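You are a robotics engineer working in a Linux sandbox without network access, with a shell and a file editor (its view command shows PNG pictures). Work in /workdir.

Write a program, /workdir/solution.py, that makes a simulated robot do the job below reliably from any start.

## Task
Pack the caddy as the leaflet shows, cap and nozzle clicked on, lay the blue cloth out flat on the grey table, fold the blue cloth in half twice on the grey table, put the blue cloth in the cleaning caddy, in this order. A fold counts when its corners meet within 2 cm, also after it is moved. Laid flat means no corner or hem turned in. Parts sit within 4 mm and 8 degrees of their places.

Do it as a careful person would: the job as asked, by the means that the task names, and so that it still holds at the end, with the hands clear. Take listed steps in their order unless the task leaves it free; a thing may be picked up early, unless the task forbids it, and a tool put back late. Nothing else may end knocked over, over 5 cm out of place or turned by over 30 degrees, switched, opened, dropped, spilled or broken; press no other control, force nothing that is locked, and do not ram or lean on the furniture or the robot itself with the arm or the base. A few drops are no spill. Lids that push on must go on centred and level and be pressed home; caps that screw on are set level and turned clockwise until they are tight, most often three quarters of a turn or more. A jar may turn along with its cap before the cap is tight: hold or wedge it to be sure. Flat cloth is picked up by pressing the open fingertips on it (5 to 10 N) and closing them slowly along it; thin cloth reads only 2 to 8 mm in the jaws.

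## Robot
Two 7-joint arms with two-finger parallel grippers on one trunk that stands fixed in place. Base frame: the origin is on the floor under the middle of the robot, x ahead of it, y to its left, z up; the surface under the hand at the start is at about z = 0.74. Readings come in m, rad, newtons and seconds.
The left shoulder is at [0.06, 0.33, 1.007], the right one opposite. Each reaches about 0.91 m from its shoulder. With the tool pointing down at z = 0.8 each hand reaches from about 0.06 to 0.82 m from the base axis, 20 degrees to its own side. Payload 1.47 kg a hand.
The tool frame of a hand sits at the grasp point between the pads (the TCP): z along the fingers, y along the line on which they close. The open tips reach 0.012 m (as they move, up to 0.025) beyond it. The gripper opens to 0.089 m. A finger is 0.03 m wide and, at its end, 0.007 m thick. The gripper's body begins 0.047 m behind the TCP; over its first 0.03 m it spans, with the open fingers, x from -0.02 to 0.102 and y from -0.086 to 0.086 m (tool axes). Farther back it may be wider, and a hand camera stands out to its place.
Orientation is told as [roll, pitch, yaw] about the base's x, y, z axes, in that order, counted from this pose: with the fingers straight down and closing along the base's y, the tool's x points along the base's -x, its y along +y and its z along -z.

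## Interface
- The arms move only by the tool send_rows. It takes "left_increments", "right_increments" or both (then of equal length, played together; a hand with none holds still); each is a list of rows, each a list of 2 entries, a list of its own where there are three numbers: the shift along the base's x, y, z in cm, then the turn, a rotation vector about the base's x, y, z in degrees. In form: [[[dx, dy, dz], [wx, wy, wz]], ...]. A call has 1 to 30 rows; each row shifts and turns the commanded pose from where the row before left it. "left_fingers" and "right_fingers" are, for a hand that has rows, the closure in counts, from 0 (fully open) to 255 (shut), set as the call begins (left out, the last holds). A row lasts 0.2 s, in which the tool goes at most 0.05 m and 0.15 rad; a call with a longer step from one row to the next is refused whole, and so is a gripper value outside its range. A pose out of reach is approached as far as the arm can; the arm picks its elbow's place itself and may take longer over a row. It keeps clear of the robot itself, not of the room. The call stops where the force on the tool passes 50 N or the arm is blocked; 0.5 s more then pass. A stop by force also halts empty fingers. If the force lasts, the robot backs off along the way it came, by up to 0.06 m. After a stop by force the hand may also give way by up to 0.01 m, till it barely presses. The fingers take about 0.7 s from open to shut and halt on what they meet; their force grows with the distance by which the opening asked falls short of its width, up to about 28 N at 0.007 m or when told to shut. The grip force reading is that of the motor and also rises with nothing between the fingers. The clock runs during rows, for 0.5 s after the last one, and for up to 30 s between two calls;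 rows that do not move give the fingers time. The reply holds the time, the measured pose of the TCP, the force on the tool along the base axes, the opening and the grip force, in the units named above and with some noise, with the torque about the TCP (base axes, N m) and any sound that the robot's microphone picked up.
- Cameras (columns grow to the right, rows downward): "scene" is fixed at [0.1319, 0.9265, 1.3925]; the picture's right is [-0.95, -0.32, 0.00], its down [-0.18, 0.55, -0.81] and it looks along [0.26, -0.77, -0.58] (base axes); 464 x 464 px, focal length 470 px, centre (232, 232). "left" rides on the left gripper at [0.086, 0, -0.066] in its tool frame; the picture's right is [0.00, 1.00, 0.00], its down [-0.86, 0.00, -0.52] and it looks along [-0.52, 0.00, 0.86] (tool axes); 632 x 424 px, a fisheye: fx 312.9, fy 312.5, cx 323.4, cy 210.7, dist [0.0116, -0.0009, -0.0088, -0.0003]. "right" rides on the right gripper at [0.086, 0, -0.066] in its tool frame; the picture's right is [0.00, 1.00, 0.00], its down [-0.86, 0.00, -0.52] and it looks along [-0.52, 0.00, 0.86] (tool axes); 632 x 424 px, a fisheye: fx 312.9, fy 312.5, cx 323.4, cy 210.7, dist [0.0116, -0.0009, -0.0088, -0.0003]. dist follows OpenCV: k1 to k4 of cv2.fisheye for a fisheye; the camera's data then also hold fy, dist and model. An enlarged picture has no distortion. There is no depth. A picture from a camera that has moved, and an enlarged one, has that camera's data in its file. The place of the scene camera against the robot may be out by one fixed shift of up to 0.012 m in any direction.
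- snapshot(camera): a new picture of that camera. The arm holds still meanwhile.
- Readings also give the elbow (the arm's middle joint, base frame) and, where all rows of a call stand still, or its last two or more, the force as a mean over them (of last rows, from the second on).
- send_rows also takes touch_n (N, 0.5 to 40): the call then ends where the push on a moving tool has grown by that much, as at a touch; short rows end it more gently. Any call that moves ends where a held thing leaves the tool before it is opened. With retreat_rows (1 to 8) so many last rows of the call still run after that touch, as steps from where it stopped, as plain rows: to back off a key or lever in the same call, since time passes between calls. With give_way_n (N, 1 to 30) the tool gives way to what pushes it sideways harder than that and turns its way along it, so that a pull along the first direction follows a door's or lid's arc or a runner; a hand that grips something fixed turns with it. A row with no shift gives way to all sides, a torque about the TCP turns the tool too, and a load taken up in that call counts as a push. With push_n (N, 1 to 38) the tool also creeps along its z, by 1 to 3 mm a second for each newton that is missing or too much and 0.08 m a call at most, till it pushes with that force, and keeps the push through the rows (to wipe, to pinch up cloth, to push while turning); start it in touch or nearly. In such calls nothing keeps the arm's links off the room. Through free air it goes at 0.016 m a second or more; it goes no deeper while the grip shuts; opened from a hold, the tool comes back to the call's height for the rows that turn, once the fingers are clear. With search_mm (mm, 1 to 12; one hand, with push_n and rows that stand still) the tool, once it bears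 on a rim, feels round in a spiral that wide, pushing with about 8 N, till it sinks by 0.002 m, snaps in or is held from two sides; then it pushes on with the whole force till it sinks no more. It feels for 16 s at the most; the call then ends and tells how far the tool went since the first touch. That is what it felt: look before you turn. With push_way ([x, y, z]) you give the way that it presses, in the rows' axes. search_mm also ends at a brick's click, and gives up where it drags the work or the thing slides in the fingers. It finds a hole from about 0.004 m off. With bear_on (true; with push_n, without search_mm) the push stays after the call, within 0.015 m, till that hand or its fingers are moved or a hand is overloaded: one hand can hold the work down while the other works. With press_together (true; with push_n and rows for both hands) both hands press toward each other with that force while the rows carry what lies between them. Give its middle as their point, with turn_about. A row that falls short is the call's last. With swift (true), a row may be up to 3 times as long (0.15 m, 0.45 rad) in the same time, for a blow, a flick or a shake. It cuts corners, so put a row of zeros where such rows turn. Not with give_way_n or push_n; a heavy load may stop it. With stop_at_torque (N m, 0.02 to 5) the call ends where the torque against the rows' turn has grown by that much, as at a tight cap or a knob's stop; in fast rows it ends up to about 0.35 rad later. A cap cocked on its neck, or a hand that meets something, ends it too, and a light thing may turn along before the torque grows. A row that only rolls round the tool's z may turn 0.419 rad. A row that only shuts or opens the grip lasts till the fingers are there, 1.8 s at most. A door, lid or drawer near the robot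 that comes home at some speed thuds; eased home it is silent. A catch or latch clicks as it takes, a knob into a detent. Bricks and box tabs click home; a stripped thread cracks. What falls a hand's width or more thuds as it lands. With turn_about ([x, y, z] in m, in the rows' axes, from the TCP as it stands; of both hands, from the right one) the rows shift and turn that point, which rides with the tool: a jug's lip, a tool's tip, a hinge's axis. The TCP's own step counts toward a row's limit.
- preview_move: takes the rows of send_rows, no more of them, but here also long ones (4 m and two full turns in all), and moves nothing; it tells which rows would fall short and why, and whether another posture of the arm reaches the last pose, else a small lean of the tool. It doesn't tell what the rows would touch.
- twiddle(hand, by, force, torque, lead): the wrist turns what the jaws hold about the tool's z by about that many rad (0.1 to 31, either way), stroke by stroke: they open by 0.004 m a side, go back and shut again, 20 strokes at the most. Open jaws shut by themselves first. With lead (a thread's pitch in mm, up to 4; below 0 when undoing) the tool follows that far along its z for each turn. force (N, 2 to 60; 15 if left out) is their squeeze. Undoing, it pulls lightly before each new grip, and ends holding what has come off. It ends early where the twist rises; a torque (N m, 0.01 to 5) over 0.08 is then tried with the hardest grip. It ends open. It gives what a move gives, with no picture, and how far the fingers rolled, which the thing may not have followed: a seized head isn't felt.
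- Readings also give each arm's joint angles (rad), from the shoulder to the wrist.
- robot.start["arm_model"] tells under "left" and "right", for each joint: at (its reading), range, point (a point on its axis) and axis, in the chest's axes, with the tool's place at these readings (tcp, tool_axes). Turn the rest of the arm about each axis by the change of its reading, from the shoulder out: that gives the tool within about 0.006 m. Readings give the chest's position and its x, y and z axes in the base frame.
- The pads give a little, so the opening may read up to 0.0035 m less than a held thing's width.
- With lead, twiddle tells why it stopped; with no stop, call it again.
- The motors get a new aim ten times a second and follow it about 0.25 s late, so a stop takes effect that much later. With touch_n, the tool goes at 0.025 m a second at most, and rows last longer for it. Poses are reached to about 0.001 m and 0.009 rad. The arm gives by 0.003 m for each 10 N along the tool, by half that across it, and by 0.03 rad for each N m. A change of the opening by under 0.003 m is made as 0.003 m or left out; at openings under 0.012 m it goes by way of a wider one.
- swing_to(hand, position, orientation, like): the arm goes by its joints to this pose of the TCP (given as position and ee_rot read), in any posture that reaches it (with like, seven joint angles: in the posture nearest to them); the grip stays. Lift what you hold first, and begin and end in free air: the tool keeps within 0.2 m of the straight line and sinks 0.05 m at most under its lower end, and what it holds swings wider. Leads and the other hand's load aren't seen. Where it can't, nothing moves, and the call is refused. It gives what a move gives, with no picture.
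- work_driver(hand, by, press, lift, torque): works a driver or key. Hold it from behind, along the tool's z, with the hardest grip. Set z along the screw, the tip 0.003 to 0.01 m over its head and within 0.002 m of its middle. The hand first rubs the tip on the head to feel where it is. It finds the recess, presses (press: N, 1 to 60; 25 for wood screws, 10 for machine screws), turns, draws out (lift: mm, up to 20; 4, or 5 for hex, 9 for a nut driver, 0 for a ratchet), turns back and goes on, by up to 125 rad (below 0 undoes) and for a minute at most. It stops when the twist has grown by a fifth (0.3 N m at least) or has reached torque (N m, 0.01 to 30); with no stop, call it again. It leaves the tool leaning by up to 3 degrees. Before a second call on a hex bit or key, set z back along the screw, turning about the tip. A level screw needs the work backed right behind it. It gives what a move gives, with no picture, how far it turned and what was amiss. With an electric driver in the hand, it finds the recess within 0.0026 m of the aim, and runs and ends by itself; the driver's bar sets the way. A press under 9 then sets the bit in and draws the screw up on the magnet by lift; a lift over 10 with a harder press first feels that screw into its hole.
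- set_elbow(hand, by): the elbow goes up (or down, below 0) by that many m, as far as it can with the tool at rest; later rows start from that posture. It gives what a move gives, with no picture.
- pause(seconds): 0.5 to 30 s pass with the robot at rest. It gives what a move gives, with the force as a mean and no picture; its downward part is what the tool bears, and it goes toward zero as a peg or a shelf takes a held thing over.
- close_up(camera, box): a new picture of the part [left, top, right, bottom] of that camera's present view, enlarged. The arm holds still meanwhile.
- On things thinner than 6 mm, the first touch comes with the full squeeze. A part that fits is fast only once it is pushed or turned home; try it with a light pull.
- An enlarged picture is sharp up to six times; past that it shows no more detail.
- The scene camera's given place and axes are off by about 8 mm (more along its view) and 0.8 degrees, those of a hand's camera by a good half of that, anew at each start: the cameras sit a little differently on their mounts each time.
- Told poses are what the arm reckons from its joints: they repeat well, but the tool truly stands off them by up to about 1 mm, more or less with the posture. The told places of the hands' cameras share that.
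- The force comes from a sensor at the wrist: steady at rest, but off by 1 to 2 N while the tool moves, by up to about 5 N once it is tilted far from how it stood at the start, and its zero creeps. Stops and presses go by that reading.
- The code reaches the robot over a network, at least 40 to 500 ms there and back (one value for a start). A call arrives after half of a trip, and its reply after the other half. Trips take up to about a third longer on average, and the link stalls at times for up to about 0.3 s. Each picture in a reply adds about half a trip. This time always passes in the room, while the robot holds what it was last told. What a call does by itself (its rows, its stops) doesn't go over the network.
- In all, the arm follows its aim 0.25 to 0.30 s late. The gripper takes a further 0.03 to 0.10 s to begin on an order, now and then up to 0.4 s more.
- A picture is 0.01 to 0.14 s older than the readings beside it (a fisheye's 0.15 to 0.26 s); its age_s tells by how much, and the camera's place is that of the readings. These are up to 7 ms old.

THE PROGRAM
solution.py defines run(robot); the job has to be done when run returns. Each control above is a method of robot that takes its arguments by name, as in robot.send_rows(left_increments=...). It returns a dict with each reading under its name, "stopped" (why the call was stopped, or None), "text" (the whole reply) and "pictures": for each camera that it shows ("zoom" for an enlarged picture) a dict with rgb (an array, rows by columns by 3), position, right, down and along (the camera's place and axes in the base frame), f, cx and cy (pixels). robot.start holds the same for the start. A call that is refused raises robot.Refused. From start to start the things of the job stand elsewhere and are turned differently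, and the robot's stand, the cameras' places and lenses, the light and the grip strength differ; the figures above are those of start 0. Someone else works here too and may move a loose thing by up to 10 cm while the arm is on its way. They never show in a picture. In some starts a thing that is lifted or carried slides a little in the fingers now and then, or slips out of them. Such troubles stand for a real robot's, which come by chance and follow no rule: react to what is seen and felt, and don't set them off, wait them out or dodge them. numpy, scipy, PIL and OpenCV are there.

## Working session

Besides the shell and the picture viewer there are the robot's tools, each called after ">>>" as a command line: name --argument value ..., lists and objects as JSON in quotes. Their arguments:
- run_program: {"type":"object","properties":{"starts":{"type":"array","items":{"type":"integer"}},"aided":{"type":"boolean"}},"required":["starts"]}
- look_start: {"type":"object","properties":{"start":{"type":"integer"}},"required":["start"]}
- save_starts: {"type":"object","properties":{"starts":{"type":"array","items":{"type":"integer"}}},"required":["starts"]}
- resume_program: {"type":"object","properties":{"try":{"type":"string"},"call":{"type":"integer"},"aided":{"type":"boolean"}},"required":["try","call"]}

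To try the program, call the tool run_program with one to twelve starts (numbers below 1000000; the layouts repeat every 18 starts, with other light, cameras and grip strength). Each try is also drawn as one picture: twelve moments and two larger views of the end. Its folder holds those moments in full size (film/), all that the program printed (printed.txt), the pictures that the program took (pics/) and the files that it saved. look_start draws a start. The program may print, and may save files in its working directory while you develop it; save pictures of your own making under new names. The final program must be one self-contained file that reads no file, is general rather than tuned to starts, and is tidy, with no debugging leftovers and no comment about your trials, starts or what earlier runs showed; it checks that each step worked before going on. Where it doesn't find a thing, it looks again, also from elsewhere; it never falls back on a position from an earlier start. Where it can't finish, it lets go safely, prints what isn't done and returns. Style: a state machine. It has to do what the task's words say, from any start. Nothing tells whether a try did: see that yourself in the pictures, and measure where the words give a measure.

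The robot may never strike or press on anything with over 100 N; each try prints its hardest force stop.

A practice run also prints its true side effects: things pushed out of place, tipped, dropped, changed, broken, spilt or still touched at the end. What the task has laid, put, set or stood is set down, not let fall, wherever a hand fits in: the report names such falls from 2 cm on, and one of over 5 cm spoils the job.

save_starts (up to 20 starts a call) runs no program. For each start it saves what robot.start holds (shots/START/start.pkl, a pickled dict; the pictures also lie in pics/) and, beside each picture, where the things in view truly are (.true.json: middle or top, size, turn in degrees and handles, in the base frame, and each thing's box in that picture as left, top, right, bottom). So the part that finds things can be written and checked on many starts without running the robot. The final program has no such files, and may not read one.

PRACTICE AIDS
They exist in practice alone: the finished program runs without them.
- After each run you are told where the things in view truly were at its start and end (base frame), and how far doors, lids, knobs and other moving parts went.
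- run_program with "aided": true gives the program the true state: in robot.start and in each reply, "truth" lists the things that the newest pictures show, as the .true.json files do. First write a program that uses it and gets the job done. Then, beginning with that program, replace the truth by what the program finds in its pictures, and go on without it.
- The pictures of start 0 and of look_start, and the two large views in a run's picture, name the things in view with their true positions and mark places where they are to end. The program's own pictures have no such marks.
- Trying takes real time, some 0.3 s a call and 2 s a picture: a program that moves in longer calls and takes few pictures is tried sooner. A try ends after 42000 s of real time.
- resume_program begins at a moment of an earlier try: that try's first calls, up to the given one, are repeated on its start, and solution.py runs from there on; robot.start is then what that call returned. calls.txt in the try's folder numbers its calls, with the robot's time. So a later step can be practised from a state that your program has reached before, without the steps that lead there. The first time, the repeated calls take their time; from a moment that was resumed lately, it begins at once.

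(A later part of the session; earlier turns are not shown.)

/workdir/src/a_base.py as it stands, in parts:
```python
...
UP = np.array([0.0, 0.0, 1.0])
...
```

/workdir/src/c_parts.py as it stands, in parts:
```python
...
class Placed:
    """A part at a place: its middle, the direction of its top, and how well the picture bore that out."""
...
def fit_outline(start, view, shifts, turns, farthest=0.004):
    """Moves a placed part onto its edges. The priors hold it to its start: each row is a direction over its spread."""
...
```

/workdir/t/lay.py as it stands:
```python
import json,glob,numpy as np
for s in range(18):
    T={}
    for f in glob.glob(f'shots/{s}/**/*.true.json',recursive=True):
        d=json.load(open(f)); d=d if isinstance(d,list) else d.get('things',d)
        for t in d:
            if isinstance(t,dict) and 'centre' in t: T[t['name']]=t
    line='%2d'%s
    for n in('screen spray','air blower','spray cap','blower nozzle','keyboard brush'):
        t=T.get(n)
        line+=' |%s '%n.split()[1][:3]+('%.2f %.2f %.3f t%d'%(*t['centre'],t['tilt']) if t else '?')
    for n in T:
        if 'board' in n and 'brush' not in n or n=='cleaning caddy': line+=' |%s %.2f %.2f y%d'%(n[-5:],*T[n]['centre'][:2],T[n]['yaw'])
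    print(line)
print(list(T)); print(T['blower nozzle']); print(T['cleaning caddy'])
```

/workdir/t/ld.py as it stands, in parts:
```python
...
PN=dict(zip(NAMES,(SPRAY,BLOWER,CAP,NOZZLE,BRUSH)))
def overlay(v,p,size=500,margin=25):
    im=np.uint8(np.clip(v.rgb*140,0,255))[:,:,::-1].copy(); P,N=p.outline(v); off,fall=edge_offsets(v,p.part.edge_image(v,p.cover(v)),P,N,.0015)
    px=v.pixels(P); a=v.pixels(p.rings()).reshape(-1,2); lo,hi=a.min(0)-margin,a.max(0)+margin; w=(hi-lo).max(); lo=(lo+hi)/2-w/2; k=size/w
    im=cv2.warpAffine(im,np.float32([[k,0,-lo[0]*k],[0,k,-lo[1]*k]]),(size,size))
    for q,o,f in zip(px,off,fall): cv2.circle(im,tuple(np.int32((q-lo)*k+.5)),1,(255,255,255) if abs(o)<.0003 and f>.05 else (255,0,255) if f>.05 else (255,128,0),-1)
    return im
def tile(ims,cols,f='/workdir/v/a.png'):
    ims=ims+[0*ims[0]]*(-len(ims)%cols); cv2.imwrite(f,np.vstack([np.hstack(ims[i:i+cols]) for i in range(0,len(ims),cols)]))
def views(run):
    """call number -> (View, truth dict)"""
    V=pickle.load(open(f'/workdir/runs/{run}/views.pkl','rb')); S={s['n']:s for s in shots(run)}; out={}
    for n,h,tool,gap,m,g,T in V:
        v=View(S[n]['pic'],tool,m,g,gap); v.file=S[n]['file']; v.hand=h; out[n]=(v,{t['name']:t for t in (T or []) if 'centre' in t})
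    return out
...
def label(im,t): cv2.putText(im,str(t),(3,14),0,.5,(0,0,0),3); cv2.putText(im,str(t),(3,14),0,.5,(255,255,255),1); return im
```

```bash
cd /workdir; grep -v "parts \|slab" runs/021_start3/log.txt | cut -c1-220 | sed -n 1,110p; ls runs/021_start3/film; cat runs/021_start3/printed.txt | tail -5
```

```text
#0 t=0.0 real=0 LOOK_ROUND  | l [0.3861 0.0645 1.0747] gap 88.8
      calib left [ 1.  -0.2  2. ] [-0.14  0.13 -0.05] met 1.00 [139.5123 131.0103 109.3014]
      calib right [-0.8 -1.4 -1. ] [ 0.1  -0.17 -0.14] met 0.89 [161.5043 148.4684 124.3937]
#10 t=11.1 real=70 NEXT_PART  | l [0.3804 0.3294 1.0589] gap 88.8
#10 t=11.1 real=70 REACH_FOR_PART spray | l [0.3804 0.3294 1.0589] gap 88.8
      plan right g0/66 0.51: az345 ln0 c0.09 o56 > az255 ln0 c0.00 o56 FINAL
      see spray s0.83 [0.4747 0.2114 0.8115] t0.0 ERR[ 1.7 -0.6  0.5] T0
      plan right g0/66 0.29: az344 ln0 c0.08 o56 > az255 ln0 c0.00 o56 FINAL
#13 t=28.5 real=132 GRASP_PART spray | r [0.4766 0.2042 0.886 ] gap 88.8
#16 t=35.0 real=157 CARRY_PART spray | r [0.4745 0.2112 0.8388] gap 35.6
#17 t=41.1 real=196 AIM_PART spray | r [ 0.4253 -0.5841  0.9345] gap 35.6
      held nominal spray s1.00 [ 0.4253 -0.5844  0.9072] t0.3 ERR[-0.7 -1.4  3.2] T0 | fit spray s0.34 [ 0.4252 -0.5847  0.9059] t0.4 ERR[-0.8 -1.7  1.9] T0 d_tool [0.3 0.  1.3] dang 0.1
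      seat True caddy s0.79 hole ERR[-0.9 -1.7 -0.1]
#18 t=41.1 real=201 SEAT_PART spray | r [ 0.4253 -0.5841  0.9345] gap 35.6
   #20 send_rows STOP stopped in row 10 (right hand): the force on the tool changed by as much as was asked; the commanded pose now 
      down 5.2 F [-0.2 -0.2  0.1]
#22 t=49.9 real=242 CHECK_SEAT spray | r [ 0.4229 -0.5869  0.9047] gap 56.8
#24 t=51.8 real=251 REACH_FOR_PART spray | r [ 0.4229 -0.5869  0.9044] gap 88.8
      plan right g0/66 0.04: az255 ln0 c0.00 o56 > az255 ln0 c0.00 o56 FINAL
      see None
#27 t=54.5 real=269 FIND_PART spray | r [ 0.4232 -0.5877  0.8932] gap 88.8
#31 t=68.3 real=335 REACH_FOR_PART spray | r [ 0.3799 -0.4002  1.0587] gap 88.8
      plan NO PLAN
      see None
#35 t=82.8 real=393 FIND_PART spray | r [ 0.25   -0.6403  1.0204] gap 88.8
#39 t=93.0 real=443 REACH_FOR_PART spray | r [ 0.2501 -0.6402  1.0204] gap 88.8
      plan NO PLAN
      see None
#42 t=103.5 real=495 FIND_PART spray | r [ 0.2501 -0.6403  1.0205] gap 88.8
#50 t=131.1 real=602 REACH_FOR_PART spray | r [ 0.25   -0.6403  1.0208] gap 88.8
      plan right g-90/50 2.09: az345 ln0 c0.50 o45 > az300 ln0 c0.00 o56 @0.59,-0.05
      see None
#55 t=148.9 real=679 FIND_PART spray | r [0.2395 0.2557 0.8337] gap 88.8
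#73 t=213.8 real=937 FIND_PART spray | r [ 0.4601 -0.5807  1.0591] gap 88.8
#77 t=223.7 real=980 REACH_FOR_PART spray | r [ 0.4602 -0.5805  1.059 ] gap 88.8
      plan NO PLAN
      see None
#81 t=236.0 real=1035 FIND_PART spray | r [ 0.2502 -0.6399  1.0208] gap 88.8
#87 t=255.1 real=1120 REACH_FOR_PART spray | r [ 0.2502 -0.6399  1.0207] gap 88.8
      plan NO PLAN
      see None
#90 t=264.4 real=1156 FIND_PART spray | r [ 0.2502 -0.6399  1.0207] gap 88.8
#98 t=290.3 real=1265 REACH_FOR_PART spray | r [ 0.2503 -0.6399  1.0208] gap 88.8
      plan NO PLAN
      see None
#101 t=299.0 real=1300 FIND_PART spray | r [ 0.2502 -0.6399  1.0207] gap 88.8
#113 t=339.4 real=1458 REACH_FOR_PART spray | r [ 0.5399 -0.1499  1.0589] gap 88.8
      plan NO PLAN
      see spray s0.60 [ 0.4263 -0.5569  0.8225] t0.0 ERR[ 2.3 29.1 24.5] T0
      seated False spray s0.60 [ 0.4263 -0.5569  0.8225] t0.0 ERR[ 2.3 29.1 24.5] T0 off [ 0.8 28.2 24. ]
      plan right g0/66 0.06: az300 ln0 c0.00 o56 > az300 ln0 c0.00 o56 FINAL
#116 t=354.6 real=1490 REACH_FOR_PART spray | r [ 0.3578 -0.6257  0.8762] gap 88.8
      plan right g0/66 0.06: az300 ln0 c0.00 o56 > az300 ln0 c0.00 o56 FINAL
      see spray s0.42 [ 0.4245 -0.5865  0.7985] t0.0 ERR[ 0.5 -0.5  0.5] T0
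      seated True spray s0.42 [ 0.4245 -0.5865  0.7985] t0.0 ERR[ 0.5 -0.5  0.5] T0 off [-1.1 -1.4 -0. ]
#118 t=357.5 real=1497 NEXT_PART spray | r [ 0.4262 -0.5572  0.9146] gap 88.8
#118 t=357.5 real=1497 FIND_PART brush | r [ 0.4262 -0.5572  0.9146] gap 88.8
#120 t=361.6 real=1509 REACH_FOR_PART brush | r [ 0.4262 -0.5572  0.9146] gap 88.8
      plan right g38/54 0.65: az360 ln38 c0.13 o36 > az255 ln38 c0.13 o36 FINAL
      see brush s0.55 [0.4204 0.249  0.802 ] t0.0 ERR[ 0.4  0.  -0. ] T0
      plan right g38/54 0.46: az360 ln38 c0.13 o36 > az255 ln38 c0.13 o36 FINAL
#123 t=374.1 real=1537 GRASP_PART brush | r [0.3704 0.2523 0.8614] gap 88.8
#126 t=380.2 real=1551 CARRY_PART brush | r [0.4115 0.249  0.8092] gap 16.8
   #127 send_rows STOP stopped in row 24 (right hand): the held thing left the tool; the commanded pose is now the measured one
      NOT ARRIVED right [37.8 30.4 -6.3] q [ 0.297 -0.11  -0.243  2.45  -0.796  1.098  2.238] want [-0.0412 -0.1909  0.      2.5129 -0.7321  1.1156  2.2242]
#127 t=385.8 real=1570 PART_DROPPED brush | r [ 0.4254 -0.4392  0.8981] gap 0.0
#127 t=385.8 real=1570 FIND_PART brush | r [ 0.4254 -0.4392  0.8981] gap 0.0
#129 t=392.3 real=1587 REACH_FOR_PART brush | r [ 0.3806 -0.4003  1.0595] gap 88.8
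      plan left g72/60 2.50: az240 ln-15 c0.06 o36 > az240 ln-15 c0.06 o36 @0.64,-0.03
      see None
#133 t=404.9 real=1617 FIND_PART brush | r [ 0.2497 -0.64    1.0201] gap 88.8
#135 t=411.4 real=1633 REACH_FOR_PART brush | r [ 0.2499 -0.6398  1.0201] gap 88.8
      plan NO PLAN
      see None
#138 t=420.8 real=1657 FIND_PART brush | r [ 0.2498 -0.6398  1.0201] gap 88.8
#142 t=434.0 real=1694 REACH_FOR_PART brush | r [ 0.2498 -0.6399  1.0201] gap 88.8
      plan NO PLAN
      see None
#146 t=448.4 real=1741 FIND_PART brush | r [ 0.6993 -0.3555  0.8544] gap 88.8
#148 t=453.5 real=1772 REACH_FOR_PART brush | r [ 0.5408 -0.1506  1.0596] gap 88.8
      plan left g-88/60 1.90: az120 ln0 c0.02 o36 > az59 ln0 c0.00 o36 @0.56,0.08
      see None
#152 t=468.5 real=1845 FIND_PART brush | r [ 0.2502 -0.6395  1.0199] gap 88.8
#156 t=480.0 real=1914 REACH_FOR_PART brush | r [ 0.2502 -0.6395  1.02  ] gap 88.8
      plan left g72/60 2.99: az135 ln-15 c0.37 o36 > az59 ln-15 c0.06 o36 @0.52,-0.16
      see None
#159 t=489.9 real=1966 FIND_PART brush | r [ 0.2504 -0.6397  1.0199] gap 88.8
#161 t=497.1 real=2020 REACH_FOR_PART brush | r [ 0.2504 -0.6397  1.0199] gap 88.8
      plan NO PLAN
      see brush s0.00 [ 0.6974 -0.3465  0.7504] t88.0 ERR[263.4 127.5  -4.6] T88
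      plan NO PLAN
#165 t=508.6 real=2102 MAKE_ROOM brush | l [0.2503 0.64   1.0201] gap 88.8
#165 t=508.6 real=2102 FIND_PART brush | l [0.2503 0.64   1.0201] gap 88.8
#167 t=515.2 real=2149 REACH_FOR_PART brush | l [0.2504 0.64   1.0201] gap 88.8
      plan right g-88/60 2.47: az89 ln0 c0.59 o25 > az120 ln0 c0.00 o36 @0.54,-0.16
      see None
#170 t=526.4 real=2220 FIND_PART brush | l [0.2505 0.6399 1.02  ] gap 88.8
GIVEUP could not find the brush
00_0s.png
01_28s.png
02_46s.png
03_77s.png
04_103s.png
05_131s.png
06_168s.png
07_208s.png
08_272s.png
09_350s.png
10_421s.png
11_528s.png
GIVEUP could not find the brush
packed ['spray'] t=526
```

```bash
cd /workdir; cat exp/lib8.py exp/lib10.py exp/lib11.py exp/rlib.py exp/e11.py
```

```text
EDGE={0:(-80,-20),2:(-70,-5),3:(-60,-20),6:(-55,-10),7:(-78,-15),9:(-92,-22),10:(-105,-5),11:(-50,0),12:(-55,5),15:(-92,-25),16:(-60,5),17:(-75,-5)}
YC={0:-.08,2:.02,3:-.04,6:-.03,7:-.06,9:-.03,10:-.1,11:-.07,12:-.02,15:-.04,16:-.03,17:-.1}
SG={'left':1,'right':-1}; X=np.array([1.,0,0]); Y=np.array([0,1.,0])
IN={'left':tool_axes(-np.pi/2),'right':tool_axes(np.pi/2)}; OUT={'left':IN['right'],'right':IN['left']}
B=[None]
def corners(tag):
    t=truth('blue cloth'); C=np.array(t['own_corners'])
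    say('   ',tag,t['own_corners'],'open',t['lies_open'],'top',t['top_z']); return C
def spread(C): return round(1000*max(np.linalg.norm((p-q)[:2]) for p in C for q in C))
def go(routes,step=.048,gaps=None,**k): return B[0].follow(B[0].through(routes,step),gaps,**k)
def press(hs,up=0,n=7):
    b=B[0]
    go({h:[(at_height(b.at(h),.7755+up),None)] for h in hs},0.03)
    go({h:[(at_height(b.at(h),.7675+up),None)]*3 for h in hs},push_n=n); show(b,'pressed',hs)
def pinch(hs,up=0,plain=False):
    b=B[0]; press(hs,up)
    if plain: go({h:[(b.at(h)+[0,0,.0005],None)]*2 for h in hs},gaps={h:0 for h in hs})
    else: b.still(hs,2,{h:0 for h in hs},push_n=7)
    show(b,'shut',hs)
def plough(hs,out,g,steps,up=0):
    """out: outward direction; inner finger stays"""
    b=B[0]; press(hs,up)
    for k in range(1,steps):
        go({h:[(b.at(h)-out*g/steps/2,None)] for h in hs},gaps={h:g*(1-k/steps) for h in hs},push_n=7); show(b,'step',hs)
    b.still(hs,2,{h:0 for h in hs},push_n=7); show(b,'shut',hs)
def rel(hs,pts,d,step=.03,gaps=None):
    b=B[0]; go({h:[(at_height(b.at(h)+t*d,z),None) for t,z in pts] for h in hs},step,gaps)
def let_go(hs,d,run=.05,gap=.05):
    b=B[0]; go({h:[(b.at(h)+run*d,None),(b.at(h)+run*d+[0,0,.03],None)] for h in hs},.025,{h:gap for h in hs})
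def leaning(R,out,deg): return turn(np.cross(UP,out)*np.radians(deg))@R
def lay_flat(robot):
    b=B[0]=Body(robot); s=START%18
    for h,y in(('left',.17),('right',-.22)): b.swing(h,np.array([.42,y,1.0]),tool_axes(0))
    a3,a2=np.radians(EDGE[s]); R={'left':tool_axes(a3),'right':tool_axes(a2)}
    hs=HANDS; C=np.array(truth('blue cloth',robot.start)['own_corners'])
    for g,f in((.04,.005),(.05,.01),(.06,.01)):
        inn=g/2-f
        P={'left':C[3]+.018*heading(a3)+inn*heading(a3-np.pi/2),'right':C[2]+.018*heading(a2)+inn*heading(a2+np.pi/2)}
        go({h:b.crossing(h,at_height(P[h],.83),R[h]) for h in hs},gaps={h:g for h in hs})
        pinch(hs,plain=True); hs=[h for h in hs if b.gap(h)<.0005]
        if not hs: break
        go({h:[(b.at(h)+[0,0,.04],None)] for h in hs},gaps={h:.03 for h in hs}); C=corners('retry')
    yc=YC[s]
    go({h:[(b.at(h)+[0,0,.05],None),([.34,yc+SG[h]*.135,1.12],IN[h])] for h in HANDS},gaps={h:0 for h in HANDS}); show(b,'lifted')
    go({h:[([.34,yc+SG[h]*.175,1.12],None)] for h in HANDS},touch_n=2); show(b,'stretched'); corners('hang')
    if min(b.gap(h) for h in HANDS)<0.0003: raise Exception('dropped')
    w=(b.at('left')[1]-b.at('right')[1])/2-.002; xf=.595
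    go({h:[([x,yc+SG[h]*w,z],None) for x,z in [(.23,1.12),(.24,1.085),(.29,1.045),(xf-.04,.82),(xf,.804)]] for h in HANDS},.035)
    let_go(HANDS,X)
    C=corners('FLAT'); say('sides',[round(float(np.linalg.norm(C[i]-C[(i+1)%4])),3) for i in range(4)])
    return b,yc,C
def best_line(C):
    """fold line that brings 0 on 3 and 1 on 2"""
    M=C.mean(0); e0=unit(at_height((C[1]+C[2])-(C[0]+C[3]),0))
    def res(p):
        e=heading(azimuth_of(e0)+p[0]); n=np.cross(UP,e); m=M+p[1]*n
        f=lambda q:q-2*((q-m)@n)*n
        return np.r_[(f(C[0])-C[3])[:2],(f(C[1])-C[2])[:2]]
    p=least_squares(res,[0,0]).x; e=heading(azimuth_of(e0)+p[0]); return M+p[1]*np.cross(UP,e),e
def fold1(yc,C,d,ls=1.,gap=.04,x0=None):
    b=B[0]; L,Rr=(C[0]+C[3])/2,(C[1]+C[2])/2; m,e=best_line(C); n=np.cross(UP,e)
    L=L-ls*((L-m)@n)*n; Rr=Rr-ls*((Rr-m)@n)*n; e=unit(at_height(Rr-L,0))
    P={'left':L+.018*e,'right':Rr-.018*e}; R={'left':tool_axes(azimuth_of(e)),'right':tool_axes(azimuth_of(-e))}
    go({h:[(at_height(P[h],.82),R[h])] for h in HANDS},gaps={h:gap for h in HANDS}); pinch(HANDS,plain=True); corners('pinched')
    w=np.linalg.norm(b.at('left')-b.at('right'))/2; x0=x0 or (.27 if d>0 else .52)
    go({h:[(at_height(b.at(h),.94),None),([x0,yc+SG[h]*w,.945],IN[h])] for h in HANDS},.03,{h:0 for h in HANDS}); corners('hang')
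    rel(HANDS,[(.01,.925),(.03,.905),(.16,.80),(.20,.79)],d*X,.025)
    let_go(HANDS,d*X)
    C=corners('FOLD1'); say('miss1',1000*(C[3]-C[0])[:2],1000*(C[2]-C[1])[:2]); return C
def tray_of(robot):
    cad=np.array(truth('cleaning caddy',robot.start)['centre']); tray=np.array([t for t in robot.start['truth'] if t['name']=='cleaning caddy' and 'top' in t][0]['top'])
    return tray,unit(at_height(cad-tray,0))
def look(h,c,az,half=110):
    b=B[0]; go({h:b.crossing(h,at_height(c-.02*heading(az),.90),tool_axes(az))},gaps={h:.088}); zoom(b,h,c,half)
def m2_lay(hs,d,z=0.):
    rel(hs,[(.10,.905+z),(.16,.85+z),(.205,.80+z),(.23,.79+z)],d,.025)
def in_line(n,P,R,g):
    b=B[0]
    go({h:[(at_height(b.at(h),.90),None)]+b.crossing(h,[P[h][0],b.at(h)[1]+SG[h]*.03,.92],R[h]) for h in HANDS},gaps={h:g for h in HANDS})
    go({h:[(at_height(P[h],.88),R[h]),(at_height(P[h],.80),None)] for h in HANDS})
def carry(robot,diag,cg,depth=.006):
    b=B[0]; h='right'; C=corners('before carry')
    tray,holes=tray_of(robot); side=np.cross(UP,holes); m=C.mean(0)
    P=m-diag*(cg/2-depth-.015); best=None; arm=b.arms[h]
    for s1 in(1,-1):
        for s2 in(1,-1):
            d=unit(-holes+s2*side); a0=azimuth_of(s1*diag); a1=a0+azimuth_of(d)-azimuth_of(diag)
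            R0,R1=tool_axes(a0),tool_axes(a1)
            score=min(arm.ease(at_height(P,.77),R0),arm.ease(at_height(tray-.15*d,1.0),R1),arm.ease(at_height(tray+.14*d,.8),R1))
            if score>0: score=min(score,.3)-.05*abs(arm.posture(at_height(P,.9),R0)[6]-arm.posture(at_height(tray,.9),R1)[6])+1
            if best is None or score>best[0]: best=(score,R0,R1,d,a0)
    score,R0,R1,d,a0=best; say('entry',d,score)
    go({h:b.crossing(h,at_height(P,.85),R0)},gaps={h:cg}); go({h:[(at_height(P,.81),None)]})
    pinch([h],-.004); corners('pinched')
    go({h:[(b.at(h)+[0,0,.03],None),(at_height(b.at(h)-.08*diag,.91),None),(at_height(b.at(h)-.12*diag,1.04),None)]},.03,{h:0}); show(b,'up',[h]); corners('up')
    go({h:b.crossing(h,at_height(tray-.16*d,1.04),R1)},.035)
    go({h:[(at_height(tray+t*d,z),None) for t,z in[(-.16,1.0),(-.13,.975),(-.07,.94),(.07,.825),(.10,.808)]]},.025); show(b,'in',[h]); corners('in')
    let_go([h],d,.03,.055); go({h:[(b.at(h)+[0,0,.10],None)]})
    go({h:[(at_height(tray,.96),None)]},gaps={h:.088}); zoom(b,h,tray,190)
    C=corners('END'); say('spread3',spread(C),'centre',np.array(truth('blue cloth')['centre'])-tray)
def mm(v): return np.round(1000*np.asarray(v)).astype(int)
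def rep(tag):
    t=truth('blue cloth'); C=np.array(t['own_corners']); m=C.mean(0); m[2]=C[:,2].min()
    say('REP',tag,'xy',spread(C),'3d',round(1000*max(np.linalg.norm(p-q) for p in C for q in C)),mm(C-m).tolist(),'at',mm(m),'open',t['lies_open'],'top',t['top_z']); return C
def fold_m1(yc,C,xo=.50):
    b=B[0]; gap=.04; inn=.015; e=unit(at_height(C[2]-C[3],0)); n=np.cross(e,UP)
    P={'left':C[3]+.018*e+inn*n,'right':C[2]-.018*e+inn*n}; R={'left':tool_axes(azimuth_of(e)),'right':tool_axes(azimuth_of(-e))}
    go({h:[(at_height(P[h],.80),R[h])] for h in HANDS},gaps={h:gap for h in HANDS}); pinch(HANDS,plain=True); corners('pinched')
    w=np.linalg.norm(b.at('left')-b.at('right'))/2
    go({h:[(b.at(h)+[0,0,.03],None),([.52,yc+SG[h]*w,1.0],IN[h]),([xo,yc+SG[h]*w,1.125],None)] for h in HANDS},.04,{h:0 for h in HANDS}); corners('hang')
    rel(HANDS,[(0,1.118),(.01,1.085),(.06,1.045),(.20,.915),(.16,.885),(.12,.845)],-X,.03); show(b,'over'); C=corners('over')
    e2=unit(at_height(C[1]-C[0],0)); o=np.cross(UP,e2); mid=(C[0]+C[1])/2
    A={h:mid-SG[h]*w*e2-.040*o for h in HANDS}
    go({h:[(at_height(A[h]-.012*o,.825),None),(at_height(A[h],.81),None)] for h in HANDS},.02); corners('held')
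    let_go(HANDS,o); C=corners('FOLD1'); say('miss1',mm(C[3]-C[0]),mm(C[2]-C[1])); return C
def fold_two(C1,far,g,lean,steps,hh,a,gr=.03,speed=.01,pat=True):
    b=B[0]; near=other(far); mv,tg=((1,2),(0,3)) if far=='left' else ((0,3),(1,2))
    A_,B_=C1[list(mv)].mean(0),C1[list(tg)].mean(0)
    e=unit(at_height(A_-B_,0)); o=np.cross(e,UP); o=o*np.sign(o[0])
    E=A_+e*abs((C1[mv[0]]-C1[mv[1]])@e)/2-o*abs((C1[mv[0]]-C1[mv[1]])@o)/2
    inn=g/2-.005-.024*np.sin(np.radians(lean))
    P={far:E-.016*o-inn*e,near:E-.141*o-inn*e}
    R={far:leaning(tool_axes(azimuth_of(o)),e,lean),near:leaning(tool_axes(azimuth_of(-o)),e,lean)}
    in_line(o,P,R,g); plough(HANDS,e,g,steps,.002+g/2*np.sin(np.radians(lean))); corners('pinched')
    P={h:b.at(h) for h in HANDS}; lat=(P[far]-A_)@o; dep=(A_-P[far])@e; say('depth',mm(dep))
    def target(C): return {h:at_height(C[list(tg)].mean(0)+(dep+a)*e+lat*o+P[h]-P[far],.766) for h in HANDS}
    z0=b.at(far)[2]; A=target(C1); arc=lambda h,s,z:(at_height(P[h]+s*(A[h]-P[h]),z),None)
    H=.175-dep-.015
    go({h:[arc(h,.02,z0+.02),arc(h,.2,z0+.75*H),arc(h,.5,z0+H),arc(h,.8,z0+.62*H)] for h in HANDS},.025,{h:0 for h in HANDS}); show(b,'over')
    A=target(corners('over')); zl=.7655+hh
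    go({h:[(at_height(A[h]+.012*e,zl+.015),None),(at_height(A[h],zl),None)] for h in HANDS},.02); show(b,'down'); say('joints',b.joints('left'),b.joints('right')); rep('held')
    b.still(HANDS,2,{h:gr for h in HANDS}); rep('opened')
    go({h:[(b.at(h)-(dep+gr/2+.012)*e,None)] for h in HANDS},speed); rep('wiped')
    go({h:[(b.at(h)+[0,0,.04],None)] for h in HANDS},gaps={h:0 for h in HANDS}); C=rep('FOLD2')
    if pat:
        top=C[list(mv)].mean(0); Q=top+.014*e-.016*o; Q={h:Q+P[h]-P[far] for h in HANDS}
        go({h:[(at_height(Q[h],.81),None)] for h in HANDS}); press(HANDS,.006,12); rep('pressed')
        go({h:[(b.at(h)+[0,0,.04],None)] for h in HANDS}); C=rep('PATTED')
    go({near:[(b.at(near)+[-.02,0,.08],None)],far:[(b.at(far)+[.02,0,.08],None)]},gaps={h:.085 for h in HANDS})
    go({'left':[([b.at('left')[0],.33,1.0],None)],'right':[([b.at('right')[0],-.15,.92],None)]})
    return -e,o
def carry2(robot,end,o,kind,g,lean=6,steps=4):
    """end: outward at the end edge, o: outward at the open side"""
    b=B[0]; h='right'; C=corners('before carry'); tray,holes=tray_of(robot); side=np.cross(UP,holes); m=C.mean(0); arm=b.arms[h]
    c=np.array(truth('blue cloth')['centre']); inn=g/2-.005-.024*np.sin(np.radians(lean))
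    if kind=='diag':
        out=unit(end+o); P=m+out*(((C-m)@out).max()-inn); ways=[unit(-holes+s*side) for s in(1,-1)]; ahead=.127; tip=P+inn*out
    elif kind=='side':
        out=o; P=m+out*(((C-m)@out).max()-inn)-.02*end; ways=[side,-side,-holes]; ahead=.09; tip=P+inn*out
    elif kind=='loop':
        out=-end; P=m-.085*o+out*(.172-inn); ways=[side,-side,-holes]; ahead=.09; tip=P+inn*out
    lat=(tip-c)@np.cross(UP,out) if kind!='diag' else 0.; best=None
    for s1 in(1,-1):
        for d in ways:
            R0=leaning(tool_axes(azimuth_of(s1*np.cross(UP,out))),out,lean); R1=tool_axes(azimuth_of(s1*np.cross(UP,d)))
            score=min(arm.ease(at_height(P,.77),R0),arm.ease(at_height(tray-.15*d,1.0),R1),arm.ease(at_height(tray+.12*d,.8),R1))
            if score>0: score=min(score,.3)-.05*abs(arm.posture(at_height(P,.9),R0)[6]-arm.posture(at_height(tray,.9),R1)[6])+1
            if best is None or score>best[0]: best=(score,R0,R1,d)
    score,R0,R1,d=best; say('entry',d,score,'lat',lat)
    go({h:b.crossing(h,at_height(P,.86),R0)},gaps={h:g}); go({h:[(at_height(P,.81),None)]})
    plough([h],out,g,steps,.003+g/2*np.sin(np.radians(lean))); rep('pinched')
    L={'diag':.25,'side':.23,'loop':.185}[kind]-g; T=tray+lat*np.cross(UP,d)
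    go({h:[(b.at(h)+[0,0,.03],None),(at_height(b.at(h)-.4*L*out,.77+.6*L),None),(at_height(b.at(h)-.6*L*out,.83+L),None)]},.03,{h:0}); show(b,'up',[h]); rep('up')
    zoom(b,'scene',b.at(h)-[0,0,.08],70)
    back=ahead+.02
    go({h:b.crossing(h,at_height(T-back*d,.83+L),R1)},.035)
    tf=ahead-g+.005
    go({h:[(at_height(T+t*d,z),None) for t,z in[(-back,.785+L),(-back+.03,.76+L),(-back+.08,.73+L),(tf-.03,.84),(tf,.825)]]},.025); show(b,'in',[h]); rep('in')
    let_go([h],d,.05,.06); go({h:[(b.at(h)+[0,0,.10],None)]})
    go({h:[(at_height(tray,.96),None)]},gaps={h:.088}); zoom(b,h,tray,190)
    C=rep('END'); say('centre',mm(np.array(truth('blue cloth')['centre'])-tray))
    Q=C.mean(0)-.014*unit(at_height(C.mean(0)-tray,0))
    go({h:[(at_height(Q,.82),None)]},gaps={h:0}); press([h],.011,12); go({h:[(b.at(h)+[0,0,.06],None)]}); rep('ENDPAT')
def plough2(hem,out,cam,g=.048,lean=4,steps=3,push=5,off=.005,final=0.):
    b=B[0]; hs=list(hem); R={h:leaning(tool_axes(azimuth_of(cam[h])),out,lean) for h in hs}
    P={h:tcp_for(at_height(hem[h]+off*out,.7403),R[h],g,out) for h in hs}
    go({h:[(at_height(b.at(h),.88),None)]+b.crossing(h,[P[h][0],b.at(h)[1]+(SG[h]*.03 if len(hs)>1 else 0),.90],R[h]) for h in hs},gaps={h:g for h in hs})
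    go({h:[(P[h]+.09*UP,R[h]),(P[h]+.012*UP,None),(P[h]+.003*UP,None)] for h in hs})
    go({h:[(P[h]-.001*UP,None)]*3 for h in hs},push_n=push); show(b,'pressed',hs)
    for k in range(1,steps):
        go({h:[(b.at(h)-out*g/steps/2,None)] for h in hs},gaps={h:g*(1-k/steps) for h in hs},push_n=push); show(b,'step',hs)
    go({h:[(b.at(h)-out*(g/steps-.006)/2+.001*UP,None)]*2 for h in hs},gaps={h:final for h in hs}); show(b,'shut',hs)
def fold_m1(yc,C,xo=.49):
    b=B[0]; gap=.04; inn=.015; e=unit(at_height(C[2]-C[3],0)); n=np.cross(e,UP)
    m,f=best_line(C); nn=np.cross(UP,f); e0=unit(at_height(C[1]-C[0],0)); o0=np.cross(e0,UP)
    aim={h:[(C[i]-2*((C[i]-m)@nn)*nn-C[j])@v for v in(o0,e0)] for h,i,j in(('left',3,0),('right',2,1))}; say('aim',mm(list(aim.values())).tolist())
    P={'left':C[3]+.018*e+inn*n,'right':C[2]-.018*e+inn*n}; R={'left':tool_axes(azimuth_of(e)),'right':tool_axes(azimuth_of(-e))}
    go({h:[(at_height(P[h],.80),R[h])] for h in HANDS},gaps={h:gap for h in HANDS}); pinch(HANDS,plain=True); corners('pinched')
    w=np.linalg.norm(b.at('left')-b.at('right'))/2
    go({h:[(b.at(h)+[0,0,.03],None),([.52,yc+SG[h]*w,1.0],IN[h]),([xo,yc+SG[h]*w,1.125],None)] for h in HANDS},.04,{h:0 for h in HANDS})
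    rel(HANDS,[(0,1.118),(.01,1.085),(.06,1.045),(.20,.915),(.16,.885),(.12,.845)],-X,.03); show(b,'over'); C=corners('over')
    e2=unit(at_height(C[1]-C[0],0)); o=np.cross(UP,e2)
    T={h:C[j]+aim[h][0]*o+aim[h][1]*e2 for h,j in(('left',0),('right',1))}; e3=unit(at_height(T['right']-T['left'],0)); o=np.cross(UP,e3); mid=(T['left']+T['right'])/2
    A={h:mid-SG[h]*w*e3-.041*o for h in HANDS}; R={'left':tool_axes(azimuth_of(e3)),'right':tool_axes(azimuth_of(-e3))}
    go({h:[(at_height(A[h]-.012*o,.825),R[h]),(at_height(A[h],.81),None)] for h in HANDS},.02); corners('held')
    let_go(HANDS,o); C=corners('FOLD1'); say('miss1',mm(C[3]-C[0]),mm(C[2]-C[1])); return C
def take_end(C1,g=.048):
    b=B[0]; A_,B_=(C1[0]+C1[3])/2,(C1[1]+C1[2])/2; e=unit(at_height(A_-B_,0)); o=np.cross(e,UP)
    E=A_+e*abs((C1[0]-C1[3])@e)/2-o*abs((C1[0]-C1[3])@o)/2
    plough2({'left':E-.014*o,'right':E-.141*o},e,{'left':o,'right':-o},g); corners('pinched')
    return e,o,(b.at('left')-A_)@o,(A_-tip_of('left',-e))@e
def arc_pass(T,R,e,pts,g=.04):
    go({h:[(tcp_for(T[h]-t*e+z*UP,R[h],g,e),None) for t,z in pts] for h in T},.012)
ARC=[(.005,.006),(.011,.011),(.019,.013)]
def fold_s1(C1,kind,z0,extra):
    b=B[0]; e,o,lat,dep=take_end(C1); say('depth',mm(dep),'lat',mm(lat))
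    P={h:b.at(h) for h in HANDS}; R={h:b.pose(h)[1] for h in HANDS}
    def target(C): return {h:at_height((C[1]+C[2])/2+(dep+extra)*e+lat*o+P[h]-P['left'],.766) for h in HANDS}
    A=target(C1); H=.175-dep-.015; arc=lambda h,s,z:(at_height(P[h]+s*(A[h]-P[h]),.767+z),None)
    go({h:[arc(h,.02,.02),arc(h,.2,.75*H),arc(h,.5,H),arc(h,.8,.62*H)] for h in HANDS},.025,{h:0 for h in HANDS})
    b.call('set_elbow',hand='left',by=.15); show(b,'over'); say('joints',b.joints('left'),b.reading['left_elbow'])
    A=target(corners('over')); T={h:at_height(A[h]+.003*e,.748+z0) for h in HANDS}
    go({h:[(tcp_for(T[h]+.012*e+.015*UP,R[h],.005,e),None),(tcp_for(T[h],R[h],.005,e),None)] for h in HANDS},.02); show(b,'down'); rep('held')
    if kind in 'AB':
        for g in(.018,.030,.040): go({h:[(tcp_for(T[h],R[h],g,e),None)] for h in HANDS},gaps={h:g for h in HANDS})
        rep('opened')
        arc_pass(T,R,e,ARC+([(.029,.010),(.040,.003-z0),(.054,.003-z0),(.058,.03)] if kind=='A' else [(.045,.012),(.05,.03)]))
    else: go({h:[(b.at(h)-.065*e,None),(b.at(h)-.07*e+.03*UP,None)] for h in HANDS},.02,{h:.03 for h in HANDS})
    C=rep('PASS1'); tip_pic('left',150,-60)
    if kind!='A':
        T={h:at_height((C[1]+C[2])/2+.05*e+lat*o+P[h]-P['left'],.752) for h in HANDS}
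        go({h:[(tcp_for(T[h]+.03*UP,R[h],.04,e),None)] for h in HANDS},gaps={h:.04 for h in HANDS})
        arc_pass(T,R,e,[(0,0),(.015,0),(.022,.005),(.030,.008),(.040,.004),(.050,-.001),(.064,-.001),(.068,.03)]); rep('PASS2'); tip_pic('left',150,-60)
    return -e,o
def fold_s2(C1,drag,zd,crease):
    b=B[0]
    if crease:
        A_,B_=(C1[0]+C1[3])/2,(C1[1]+C1[2])/2; e=unit(at_height(A_-B_,0)); o=np.cross(e,UP)
        for s in(.13,.055):
            Q={'left':A_-.165*o-(.175-s)*e,'right':B_-.165*o+(.175-s)*e}
            go({h:[(at_height(b.at(h),.81),None),(at_height(Q[h],.81),OUT[h] if 0 else None),(at_height(Q[h],.770),None)] for h in HANDS},gaps={h:0 for h in HANDS}) if s>.1 else None
        go({h:[(at_height(b.at(h),.82),None)] for h in HANDS}); C1=corners('creased')
    e,o,lat,dep=take_end(C1); say('depth',mm(dep),'lat',mm(lat))
    P={h:b.at(h) for h in HANDS}; R={'left':tool_axes(azimuth_of(o)),'right':tool_axes(azimuth_of(-o))}
    go({h:[(P[h]+.03*UP,None),(at_height(P[h]-.08*e,.98),R[h]),(at_height(P[h]-.06*e,1.08),None),(at_height(P[h]+.01*e,1.115),None)] for h in HANDS},.035,{h:0 for h in HANDS}); corners('hang')
    lag={1.03:.085,1.0:.125}[zd]
    rel(HANDS,[(.01,1.08),(.05,1.045),(lag,zd),(lag+drag,zd)],-e,.025); corners('dragged')
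    b.call('set_elbow',hand='left',by=.15)
    rel(HANDS,[(.20-lag,.915),(.16-lag,.885),(.12-lag,.85)],-e,.03); show(b,'over'); C=corners('over'); tip_pic('left',205,-90)
    A={h:(C[1]+C[2])/2-(dep+.004)*e+lat*o+P[h]-P['left'] for h in HANDS}
    go({h:[(at_height(A[h]-.012*e,.83),None),(at_height(A[h],.815),None)] for h in HANDS},.02); rep('held')
    let_go(HANDS,e); rep('PASS1'); tip_pic('left',205,-90)
    return e,o
def leave():
    b=B[0]
    go({'right':[(b.at('right')+[-.02,0,.08],None)],'left':[(b.at('left')+[.02,0,.08],None)]},gaps={h:.085 for h in HANDS})
    go({'left':[([b.at('left')[0],.33,1.0],None)],'right':[([b.at('right')[0],min(-.1,b.at('right')[1]),.92],None)]})
def carry3(robot,diag,cg,depth,final):
    b=B[0]; h='right'; C=corners('before carry')
    tray,holes=tray_of(robot); side=np.cross(UP,holes); m=C.mean(0)
    P=m-diag*depth; best=None; arm=b.arms[h]
    for s1 in(1,-1):
        for s2 in(1,-1):
            d=unit(-holes+s2*side); a0=azimuth_of(s1*diag); a1=a0+azimuth_of(d)-azimuth_of(diag)
            R0,R1=tool_axes(a0),tool_axes(a1)
            score=min(arm.ease(at_height(P,.77),R0),arm.ease(at_height(P,.9),R0),arm.ease(at_height(tray-.15*d,1.0),R1),arm.ease(at_height(tray+.14*d,.8),R1))
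            if score>0: score=min(score,.3)-.05*abs(arm.posture(at_height(P,.9),R0)[6]-arm.posture(at_height(tray,.9),R1)[6])+1
            if best is None or score>best[0]: best=(score,R0,R1,d,a0)
    score,R0,R1,d,a0=best; say('entry',d,score)
    go({h:b.crossing(h,at_height(P,.85),R0)},gaps={h:cg}); z=.7403+tip_len(cg)
    go({h:[(at_height(P,z+.012),None),(at_height(P,z+.003),None)]}); go({h:[(at_height(P,z-.001),None)]*3},push_n=5); show(b,'pressed',[h])
    b.still([h],2,{h:final},push_n=5); show(b,'shut',[h]); rep('pinched')
    go({h:[(b.at(h)+[0,0,.03],None),(at_height(b.at(h)-.08*diag,.91),None),(at_height(b.at(h)-.12*diag,1.04),None)]},.03); show(b,'up',[h]); rep('up')
    go({h:b.crossing(h,at_height(tray-.16*d,1.04),R1)},.035); tf=.127-depth+.005
    go({h:[(at_height(tray+t*d,z),None) for t,z in[(-.16,1.0),(-.13,.975),(-.07,.94),(tf-.03,.825),(tf,.80)]]},.025); show(b,'in',[h]); rep('in')
    let_go([h],d,.01,.06); go({h:[(b.at(h)+[0,0,.05],None)]}); C=rep('END'); tip_pic(h,205,-90)
    Q=C.mean(0)-.016*d
    go({h:[(at_height(Q,.82),None),(at_height(Q,.777),None),(at_height(Q,.777),None),(at_height(Q,.87),None)]},.02,{h:0}); rep('ENDPAT'); tip_pic(h,205,-90)
def resume(robot):
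    b=B[0]=Body(robot); _LAST[0]=robot.start; return b
def tip_pic(h,half=90,dy=0):
    B[0].call('close_up',camera=h,box=[323-half,300-half+dy,323+half,300+half+dy])
def two(tag,idx):
    C=np.array(truth('blue cloth')['own_corners']); say(tag,'t=%.1f'%B[0].reading['time_s'],*[mm(C[i]-[0,0,.74]) for i in idx],'top',mm(truth('blue cloth')['top_z']-.74),*['%s %s g%d Fz%.1f'%(h[0],mm(B[0].at(h)-[0,0,.74]),1000*B[0].gap(h),B[0].force(h)[2]) for h in WATCH]); return C
WATCH=['left']
def tip_len(g): return .0255-.0544+np.sqrt(.055**2-(g/2-.008)**2)
def tcp_for(tip,R,g,side):
    """TCP that puts the pad's lower edge of the finger on that side (unit vector) at tip"""
    y=R[:,1]*np.sign(R[:,1]@side); return tip-R[:,2]*tip_len(g)-y*g/2
def tip_of(h,side):
    p,R=B[0].pose(h); g=B[0].gap(h); y=R[:,1]*np.sign(R[:,1]@side); return p+R[:,2]*tip_len(g)+y*g/2
def soft_pinch(hem,out,cam,g=.046,lean=5,stack=.004,final=.006,pic=None,off=.006):
    """hem: {hand: point on outermost hem}"""
    b=B[0]; hs=list(hem); R={h:leaning(tool_axes(azimuth_of(cam[h])),out,lean) for h in hs}
    P={h:tcp_for(at_height(hem[h]+off*out,.7406),R[h],g,out) for h in hs}
    go({h:b.crossing(h,P[h]+.06*UP,R[h]) for h in hs},gaps={h:g for h in hs})
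    go({h:[(P[h]+.008*UP,None)] for h in hs})
    for h in hs: go({h:[(P[h]-.006*UP,None)]},.005,touch_n=1.5)
    z={h:tip_of(h,out)[2] for h in hs}; anchor={h:tip_of(h,-out) for h in hs}; say('touch z',mm(np.array(list(z.values()))*10-7.4))
    if pic: pic('touch')
    for gk,up in((g-.012,0),(g-.024,0),(g-.033,.002),(final,.003)):
        T={h:tcp_for(anchor[h],R[h],gk,-out) for h in hs}
        for h in hs: T[h][2]=tcp_for(at_height(anchor[h],z[h]+up),R[h],gk,out)[2]
        go({h:[(T[h],None)] for h in hs},gaps={h:gk for h in hs})
        if pic: pic('g%d'%(1000*gk))
    return anchor
VAR={9:('A',.002,0,(.07,.014,0)),27:('B',.002,0,(.08,.02,0)),45:('C',.003,0,(.085,.024,.008)),
     16:('A',.005,0,(.08,.02,.008)),34:('B',.005,0,(.085,.024,0)),52:('C',.006,0,(.07,.014,.008)),
     10:('S',.05,1.03,0,(.07,.014,0)),28:('S',.09,1.03,0,(.08,.02,0)),46:('S',.07,1.0,0,(.085,.024,.008)),
     7:('S',.09,1.0,0,(.08,.02,.008)),25:('S',.07,1.03,1,(.085,.024,0)),43:('S',.07,1.0,1,(.07,.014,.008))}
def experiment(robot):
    v=VAR[START]; say('layout',START%18,v)
    b,yc,C=lay_flat(robot); C=fold_m1(yc,C)
    end,o=fold_s2(C,*v[1:4]) if v[0]=='S' else fold_s1(C,*v[:3])
    leave(); C=rep('FOLD2')
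    if spread(C)<45: carry3(robot,unit(end+o),*v[-1])
```

```bash
cd /workdir; grep -v "parts \|slab" runs/021_start7/log.txt | grep -n -i "brush\|NOT ARR" | cut -c1-260 | sed -n 1,24p; python3 t/lay.py 2>/dev/null | cut -c1-250
```

```text
20:#25 t=57.0 real=302 FIND_PART brush | l [ 0.3034 -0.4044  0.873 ] gap 88.7
21:#27 t=64.1 real=334 REACH_FOR_PART brush | l [0.3797 0.3295 1.0598] gap 88.7
23:      see brush s0.69 [0.5305 0.314  0.802 ] t0.0 ERR[ 0.5 -0.  -0. ] T0
25:#29 t=73.2 real=373 GRASP_PART brush | l [0.519  0.3644 0.8618] gap 88.7
26:#32 t=81.4 real=407 CARRY_PART brush | l [0.5287 0.3216 0.8105] gap 16.7
29:      NOT ARRIVED left [125.  123.7 -19.1] q [ 3.06  -1.449 -1.583  1.6   -1.688  0.97  -0.253] want [ 1.0534  0.772   0.      1.2936  0.7276  0.7082 -1.2566]
30:#34 t=89.2 real=464 REPLAN_CARRY brush | l [ 0.4977 -0.2339  0.8866] gap 16.7
31:#34 t=89.2 real=464 CARRY_PART brush | l [ 0.4977 -0.2339  0.8866] gap 16.7
34:      NOT ARRIVED left [-76.8  89.4  -6.4] q [ 3.061 -1.862 -1.543  2.244 -2.768  1.197  0.417] want [ 1.1789  0.651  -0.0002  1.5861  0.3198  0.2582 -0.413 ]
35:#36 t=95.4 real=495 REPLAN_CARRY brush | l [ 0.2712 -0.2682  0.8993] gap 16.7
36:#36 t=95.4 real=496 CARRY_PART brush | l [ 0.2712 -0.2682  0.8993] gap 16.7
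39:      NOT ARRIVED left [-45.4 128.1  -1.8] q [ 3.06  -1.271 -1.546  2.093 -2.019  1.168  0.134] want [ 1.0534  0.772   0.      1.2936  0.7276  0.7082 -1.2566]
40:#38 t=102.1 real=538 REPLAN_CARRY brush | l [ 0.3273 -0.2295  0.9039] gap 16.7
41:#38 t=102.1 real=538 CARRY_PART brush | l [ 0.3273 -0.2295  0.9039] gap 16.7
44:      NOT ARRIVED left [-66.9 123.9  -0.2] q [ 3.06  -1.321 -1.56   2.258 -2.332  1.206  0.599] want [ 1.1789  0.651  -0.0002  1.5861  0.3198  0.2582 -0.413 ]
45:#40 t=106.7 real=563 REPLAN_CARRY brush | l [ 0.2811 -0.2337  0.9055] gap 16.7
46:#40 t=106.7 real=564 CARRY_PART brush | l [ 0.2811 -0.2337  0.9055] gap 16.7
49:      NOT ARRIVED left [-42.1 145.8   0.8] q [ 3.06  -1.115 -1.574  2.093 -1.88   1.164  0.274] want [ 1.0534  0.772   0.      1.2936  0.7276  0.7082 -1.2566]
50:#42 t=112.0 real=592 REPLAN_CARRY brush | l [ 0.3306 -0.2118  0.9065] gap 16.7
51:#42 t=112.0 real=593 CARRY_PART brush | l [ 0.3306 -0.2118  0.9065] gap 16.7
54:      NOT ARRIVED left [-59.6 129.7   0.1] q [ 3.061 -1.276 -1.553  2.239 -2.244  1.22   0.646] want [ 1.1789  0.651  -0.0002  1.5861  0.3198  0.2582 -0.413 ]
55:#44 t=116.5 real=621 REPLAN_CARRY brush | l [ 0.2884 -0.2279  0.9058] gap 16.7
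56:#44 t=116.5 real=622 CARRY_PART brush | l [ 0.2884 -0.2279  0.9058] gap 16.7
59:      NOT ARRIVED left [-48.6 150.6   0.8] q [ 3.061 -1.155 -1.541  2.121 -1.913  1.241  0.311] want [ 1.0534  0.772   0.      1.2936  0.7276  0.7082 -1.2566]
 0 |spr 0.52 0.17 0.758 t90 |blo 0.54 0.32 0.805 t0 |cap 0.35 0.21 0.773 t0 |noz 0.44 0.31 0.764 t100 |bru 0.40 0.25 0.802 t0 |caddy 0.47 -0.43 y90 |board 0.40 0.25 y-66
 1 |spr 0.61 0.46 0.759 t90 |blo 0.64 0.31 0.805 t0 |cap 0.36 0.30 0.773 t0 |noz 0.35 0.39 0.746 t100 |bru 0.49 0.34 0.802 t0 |caddy 0.45 -0.32 y-135 |board 0.49 0.34 y-87
 2 |spr 0.45 0.28 0.811 t0 |blo 0.52 0.43 0.766 t83 |cap 0.21 0.20 0.755 t180 |noz 0.34 0.32 0.764 t100 |bru 0.39 0.29 0.802 t0 |caddy 0.47 -0.37 y159 |board 0.39 0.29 y-82
 3 |spr 0.47 0.21 0.811 t0 |blo 0.56 0.24 0.805 t0 |cap 0.30 0.25 0.773 t0 |noz 0.34 0.19 0.746 t100 |bru 0.42 0.25 0.802 t0 |caddy 0.47 -0.45 y127 |board 0.42 0.25 y-102
 4 |spr 0.46 0.40 0.811 t0 |blo 0.52 0.29 0.766 t83 |cap 0.22 0.46 0.754 t90 |noz 0.41 0.35 0.746 t100 |bru 0.40 0.40 0.802 t0 |caddy 0.43 -0.29 y151 |board 0.40 0.40 y-94
 5 |spr 0.56 0.25 0.758 t90 |blo 0.53 0.46 0.766 t83 |cap 0.34 0.38 0.773 t0 |noz 0.20 0.31 0.746 t100 |bru 0.39 0.35 0.802 t0 |caddy 0.42 -0.35 y25 |board 0.39 0.35 y-86
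 6 |spr 0.58 0.34 0.811 t0 |blo 0.63 0.22 0.766 t83 |cap 0.35 0.33 0.754 t90 |noz 0.53 0.31 0.764 t100 |bru 0.48 0.29 0.802 t0 |caddy 0.46 -0.43 y-161 |board 0.48 0.29 y-76
 7 |spr 0.43 0.36 0.811 t0 |blo 0.68 0.25 0.805 t0 |cap 0.38 0.33 0.773 t0 |noz 0.60 0.27 0.764 t100 |bru 0.53 0.31 0.802 t0 |caddy 0.43 -0.50 y35 |board 0.53 0.31 y-101
 8 |spr 0.31 0.27 0.811 t0 |blo 0.61 0.16 0.766 t83 |cap 0.42 0.34 0.755 t180 |noz 0.27 0.30 0.764 t100 |bru 0.39 0.25 0.802 t0 |caddy 0.45 -0.36 y-143 |board 0.39 0.25 y-106
 9 |spr 0.33 0.29 0.811 t0 |blo 0.54 0.24 0.766 t83 |cap 0.41 0.25 0.754 t90 |noz 0.55 0.43 0.754 t72 |bru 0.46 0.33 0.802 t0 |caddy 0.48 -0.42 y75 |board 0.46 0.33 y-73
10 |spr 0.30 0.39 0.758 t90 |blo 0.63 0.14 0.766 t83 |cap 0.47 0.42 0.755 t180 |noz 0.54 0.23 0.746 t100 |bru 0.52 0.30 0.802 t0 |caddy 0.45 -0.50 y4 |board 0.52 0.30 y-108
11 |spr 0.58 0.21 0.758 t90 |blo 0.52 0.43 0.766 t83 |cap 0.26 0.22 0.754 t90 |noz 0.33 0.28 0.764 t100 |bru 0.42 0.30 0.802 t0 |caddy 0.45 -0.47 y-26 |board 0.42 0.30 y-81
12 |spr 0.57 0.43 0.759 t90 |blo 0.73 0.20 0.766 t83 |cap 0.65 0.32 0.773 t0 |noz 0.42 0.27 0.746 t100 |bru 0.51 0.30 0.802 t0 |caddy 0.45 -0.43 y46 |board 0.51 0.30 y-100
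13 |spr 0.36 0.15 0.759 t90 |blo 0.53 0.30 0.805 t0 |cap 0.45 0.31 0.773 t0 |noz 0.35 0.27 0.764 t100 |bru 0.38 0.28 0.802 t0 |caddy 0.45 -0.35 y119 |board 0.38 0.28 y-84
14 |spr 0.44 0.26 0.758 t90 |blo 0.56 0.32 0.805 t0 |cap 0.48 0.44 0.754 t90 |noz 0.55 0.42 0.746 t100 |bru 0.42 0.37 0.802 t0 |caddy 0.46 -0.30 y121 |board 0.42 0.37 y-98
15 |spr 0.37 0.28 0.811 t0 |blo 0.64 0.23 0.805 t0 |cap 0.44 0.33 0.754 t90 |noz 0.42 0.22 0.764 t100 |bru 0.49 0.25 0.802 t0 |caddy 0.44 -0.43 y-82 |board 0.49 0.25 y-96
16 |spr 0.45 0.30 0.811 t0 |blo 0.24 0.43 0.766 t83 |cap 0.26 0.28 0.773 t0 |noz 0.34 0.34 0.764 t100 |bru 0.39 0.30 0.802 t0 |caddy 0.45 -0.45 y39 |board 0.39 0.30 y-95
17 |spr 0.39 0.13 0.758 t90 |blo 0.49 0.37 0.766 t83 |cap 0.47 0.24 0.773 t0 |noz 0.40 0.30 0.764 t100 |bru 0.38 0.27 0.802 t0 |caddy 0.43 -0.47 y94 |board 0.38 0.27 y-92
['cleaning caddy', 'screen spray', 'keyboard brush', 'air blower', 'spray cap', 'blower nozzle', 'blue cloth', 'parts board', 'teal t-shirt', 'returns basket']
{'name': 'blower nozzle', 'centre': [0.396, 0.301, 0.764], 'size': [0.015, 0.015, 0.046], 'yaw': -120.0, 'tilt': 100, 'foot_top_z': [0.751, 0.777], 'box': [514, 112, 531, 149]}
{'name': 'cleaning caddy', 'centre': [0.434, -0.47, 0.755], 'size': [0.246, 0.31, 0.03], 'yaw': 94.0, 'tilt': 0, 'foot_top_z': [0.74, 0.77], 'box': [-29, 31, 132, 249]}
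```

```bash
cd /workdir; cat > t/o1.py <<'E'
exec(open('/workdir/t/ld.py').read())
ims=[]
def tp(T,name):
    t=T[name]; return Placed(PN[name],np.array(t['centre']),UP)
for run,n in(('021_start0',24),('021_start0',26),('021_start3',18),('021_start3',24),('021_start3',118),('021_start7',18),('021_start7',24),('021_start0',18)):
    V=views(run); n=min(V,key=lambda k:abs(k-n)); v,T=V[n]; p=tp(T,'screen spray'); f=fit_outline(p,v,np.eye(3)/.003,np.eye(3)[:2]/.03)
    ims.append(label(overlay(v,f,400,60),f'{run} {n} {f.score:.2f} {np.round(1000*(f.centre-p.centre),1)}'))
tile(ims,4)
E
python3 t/o1.py
```

```text
(no output)
```

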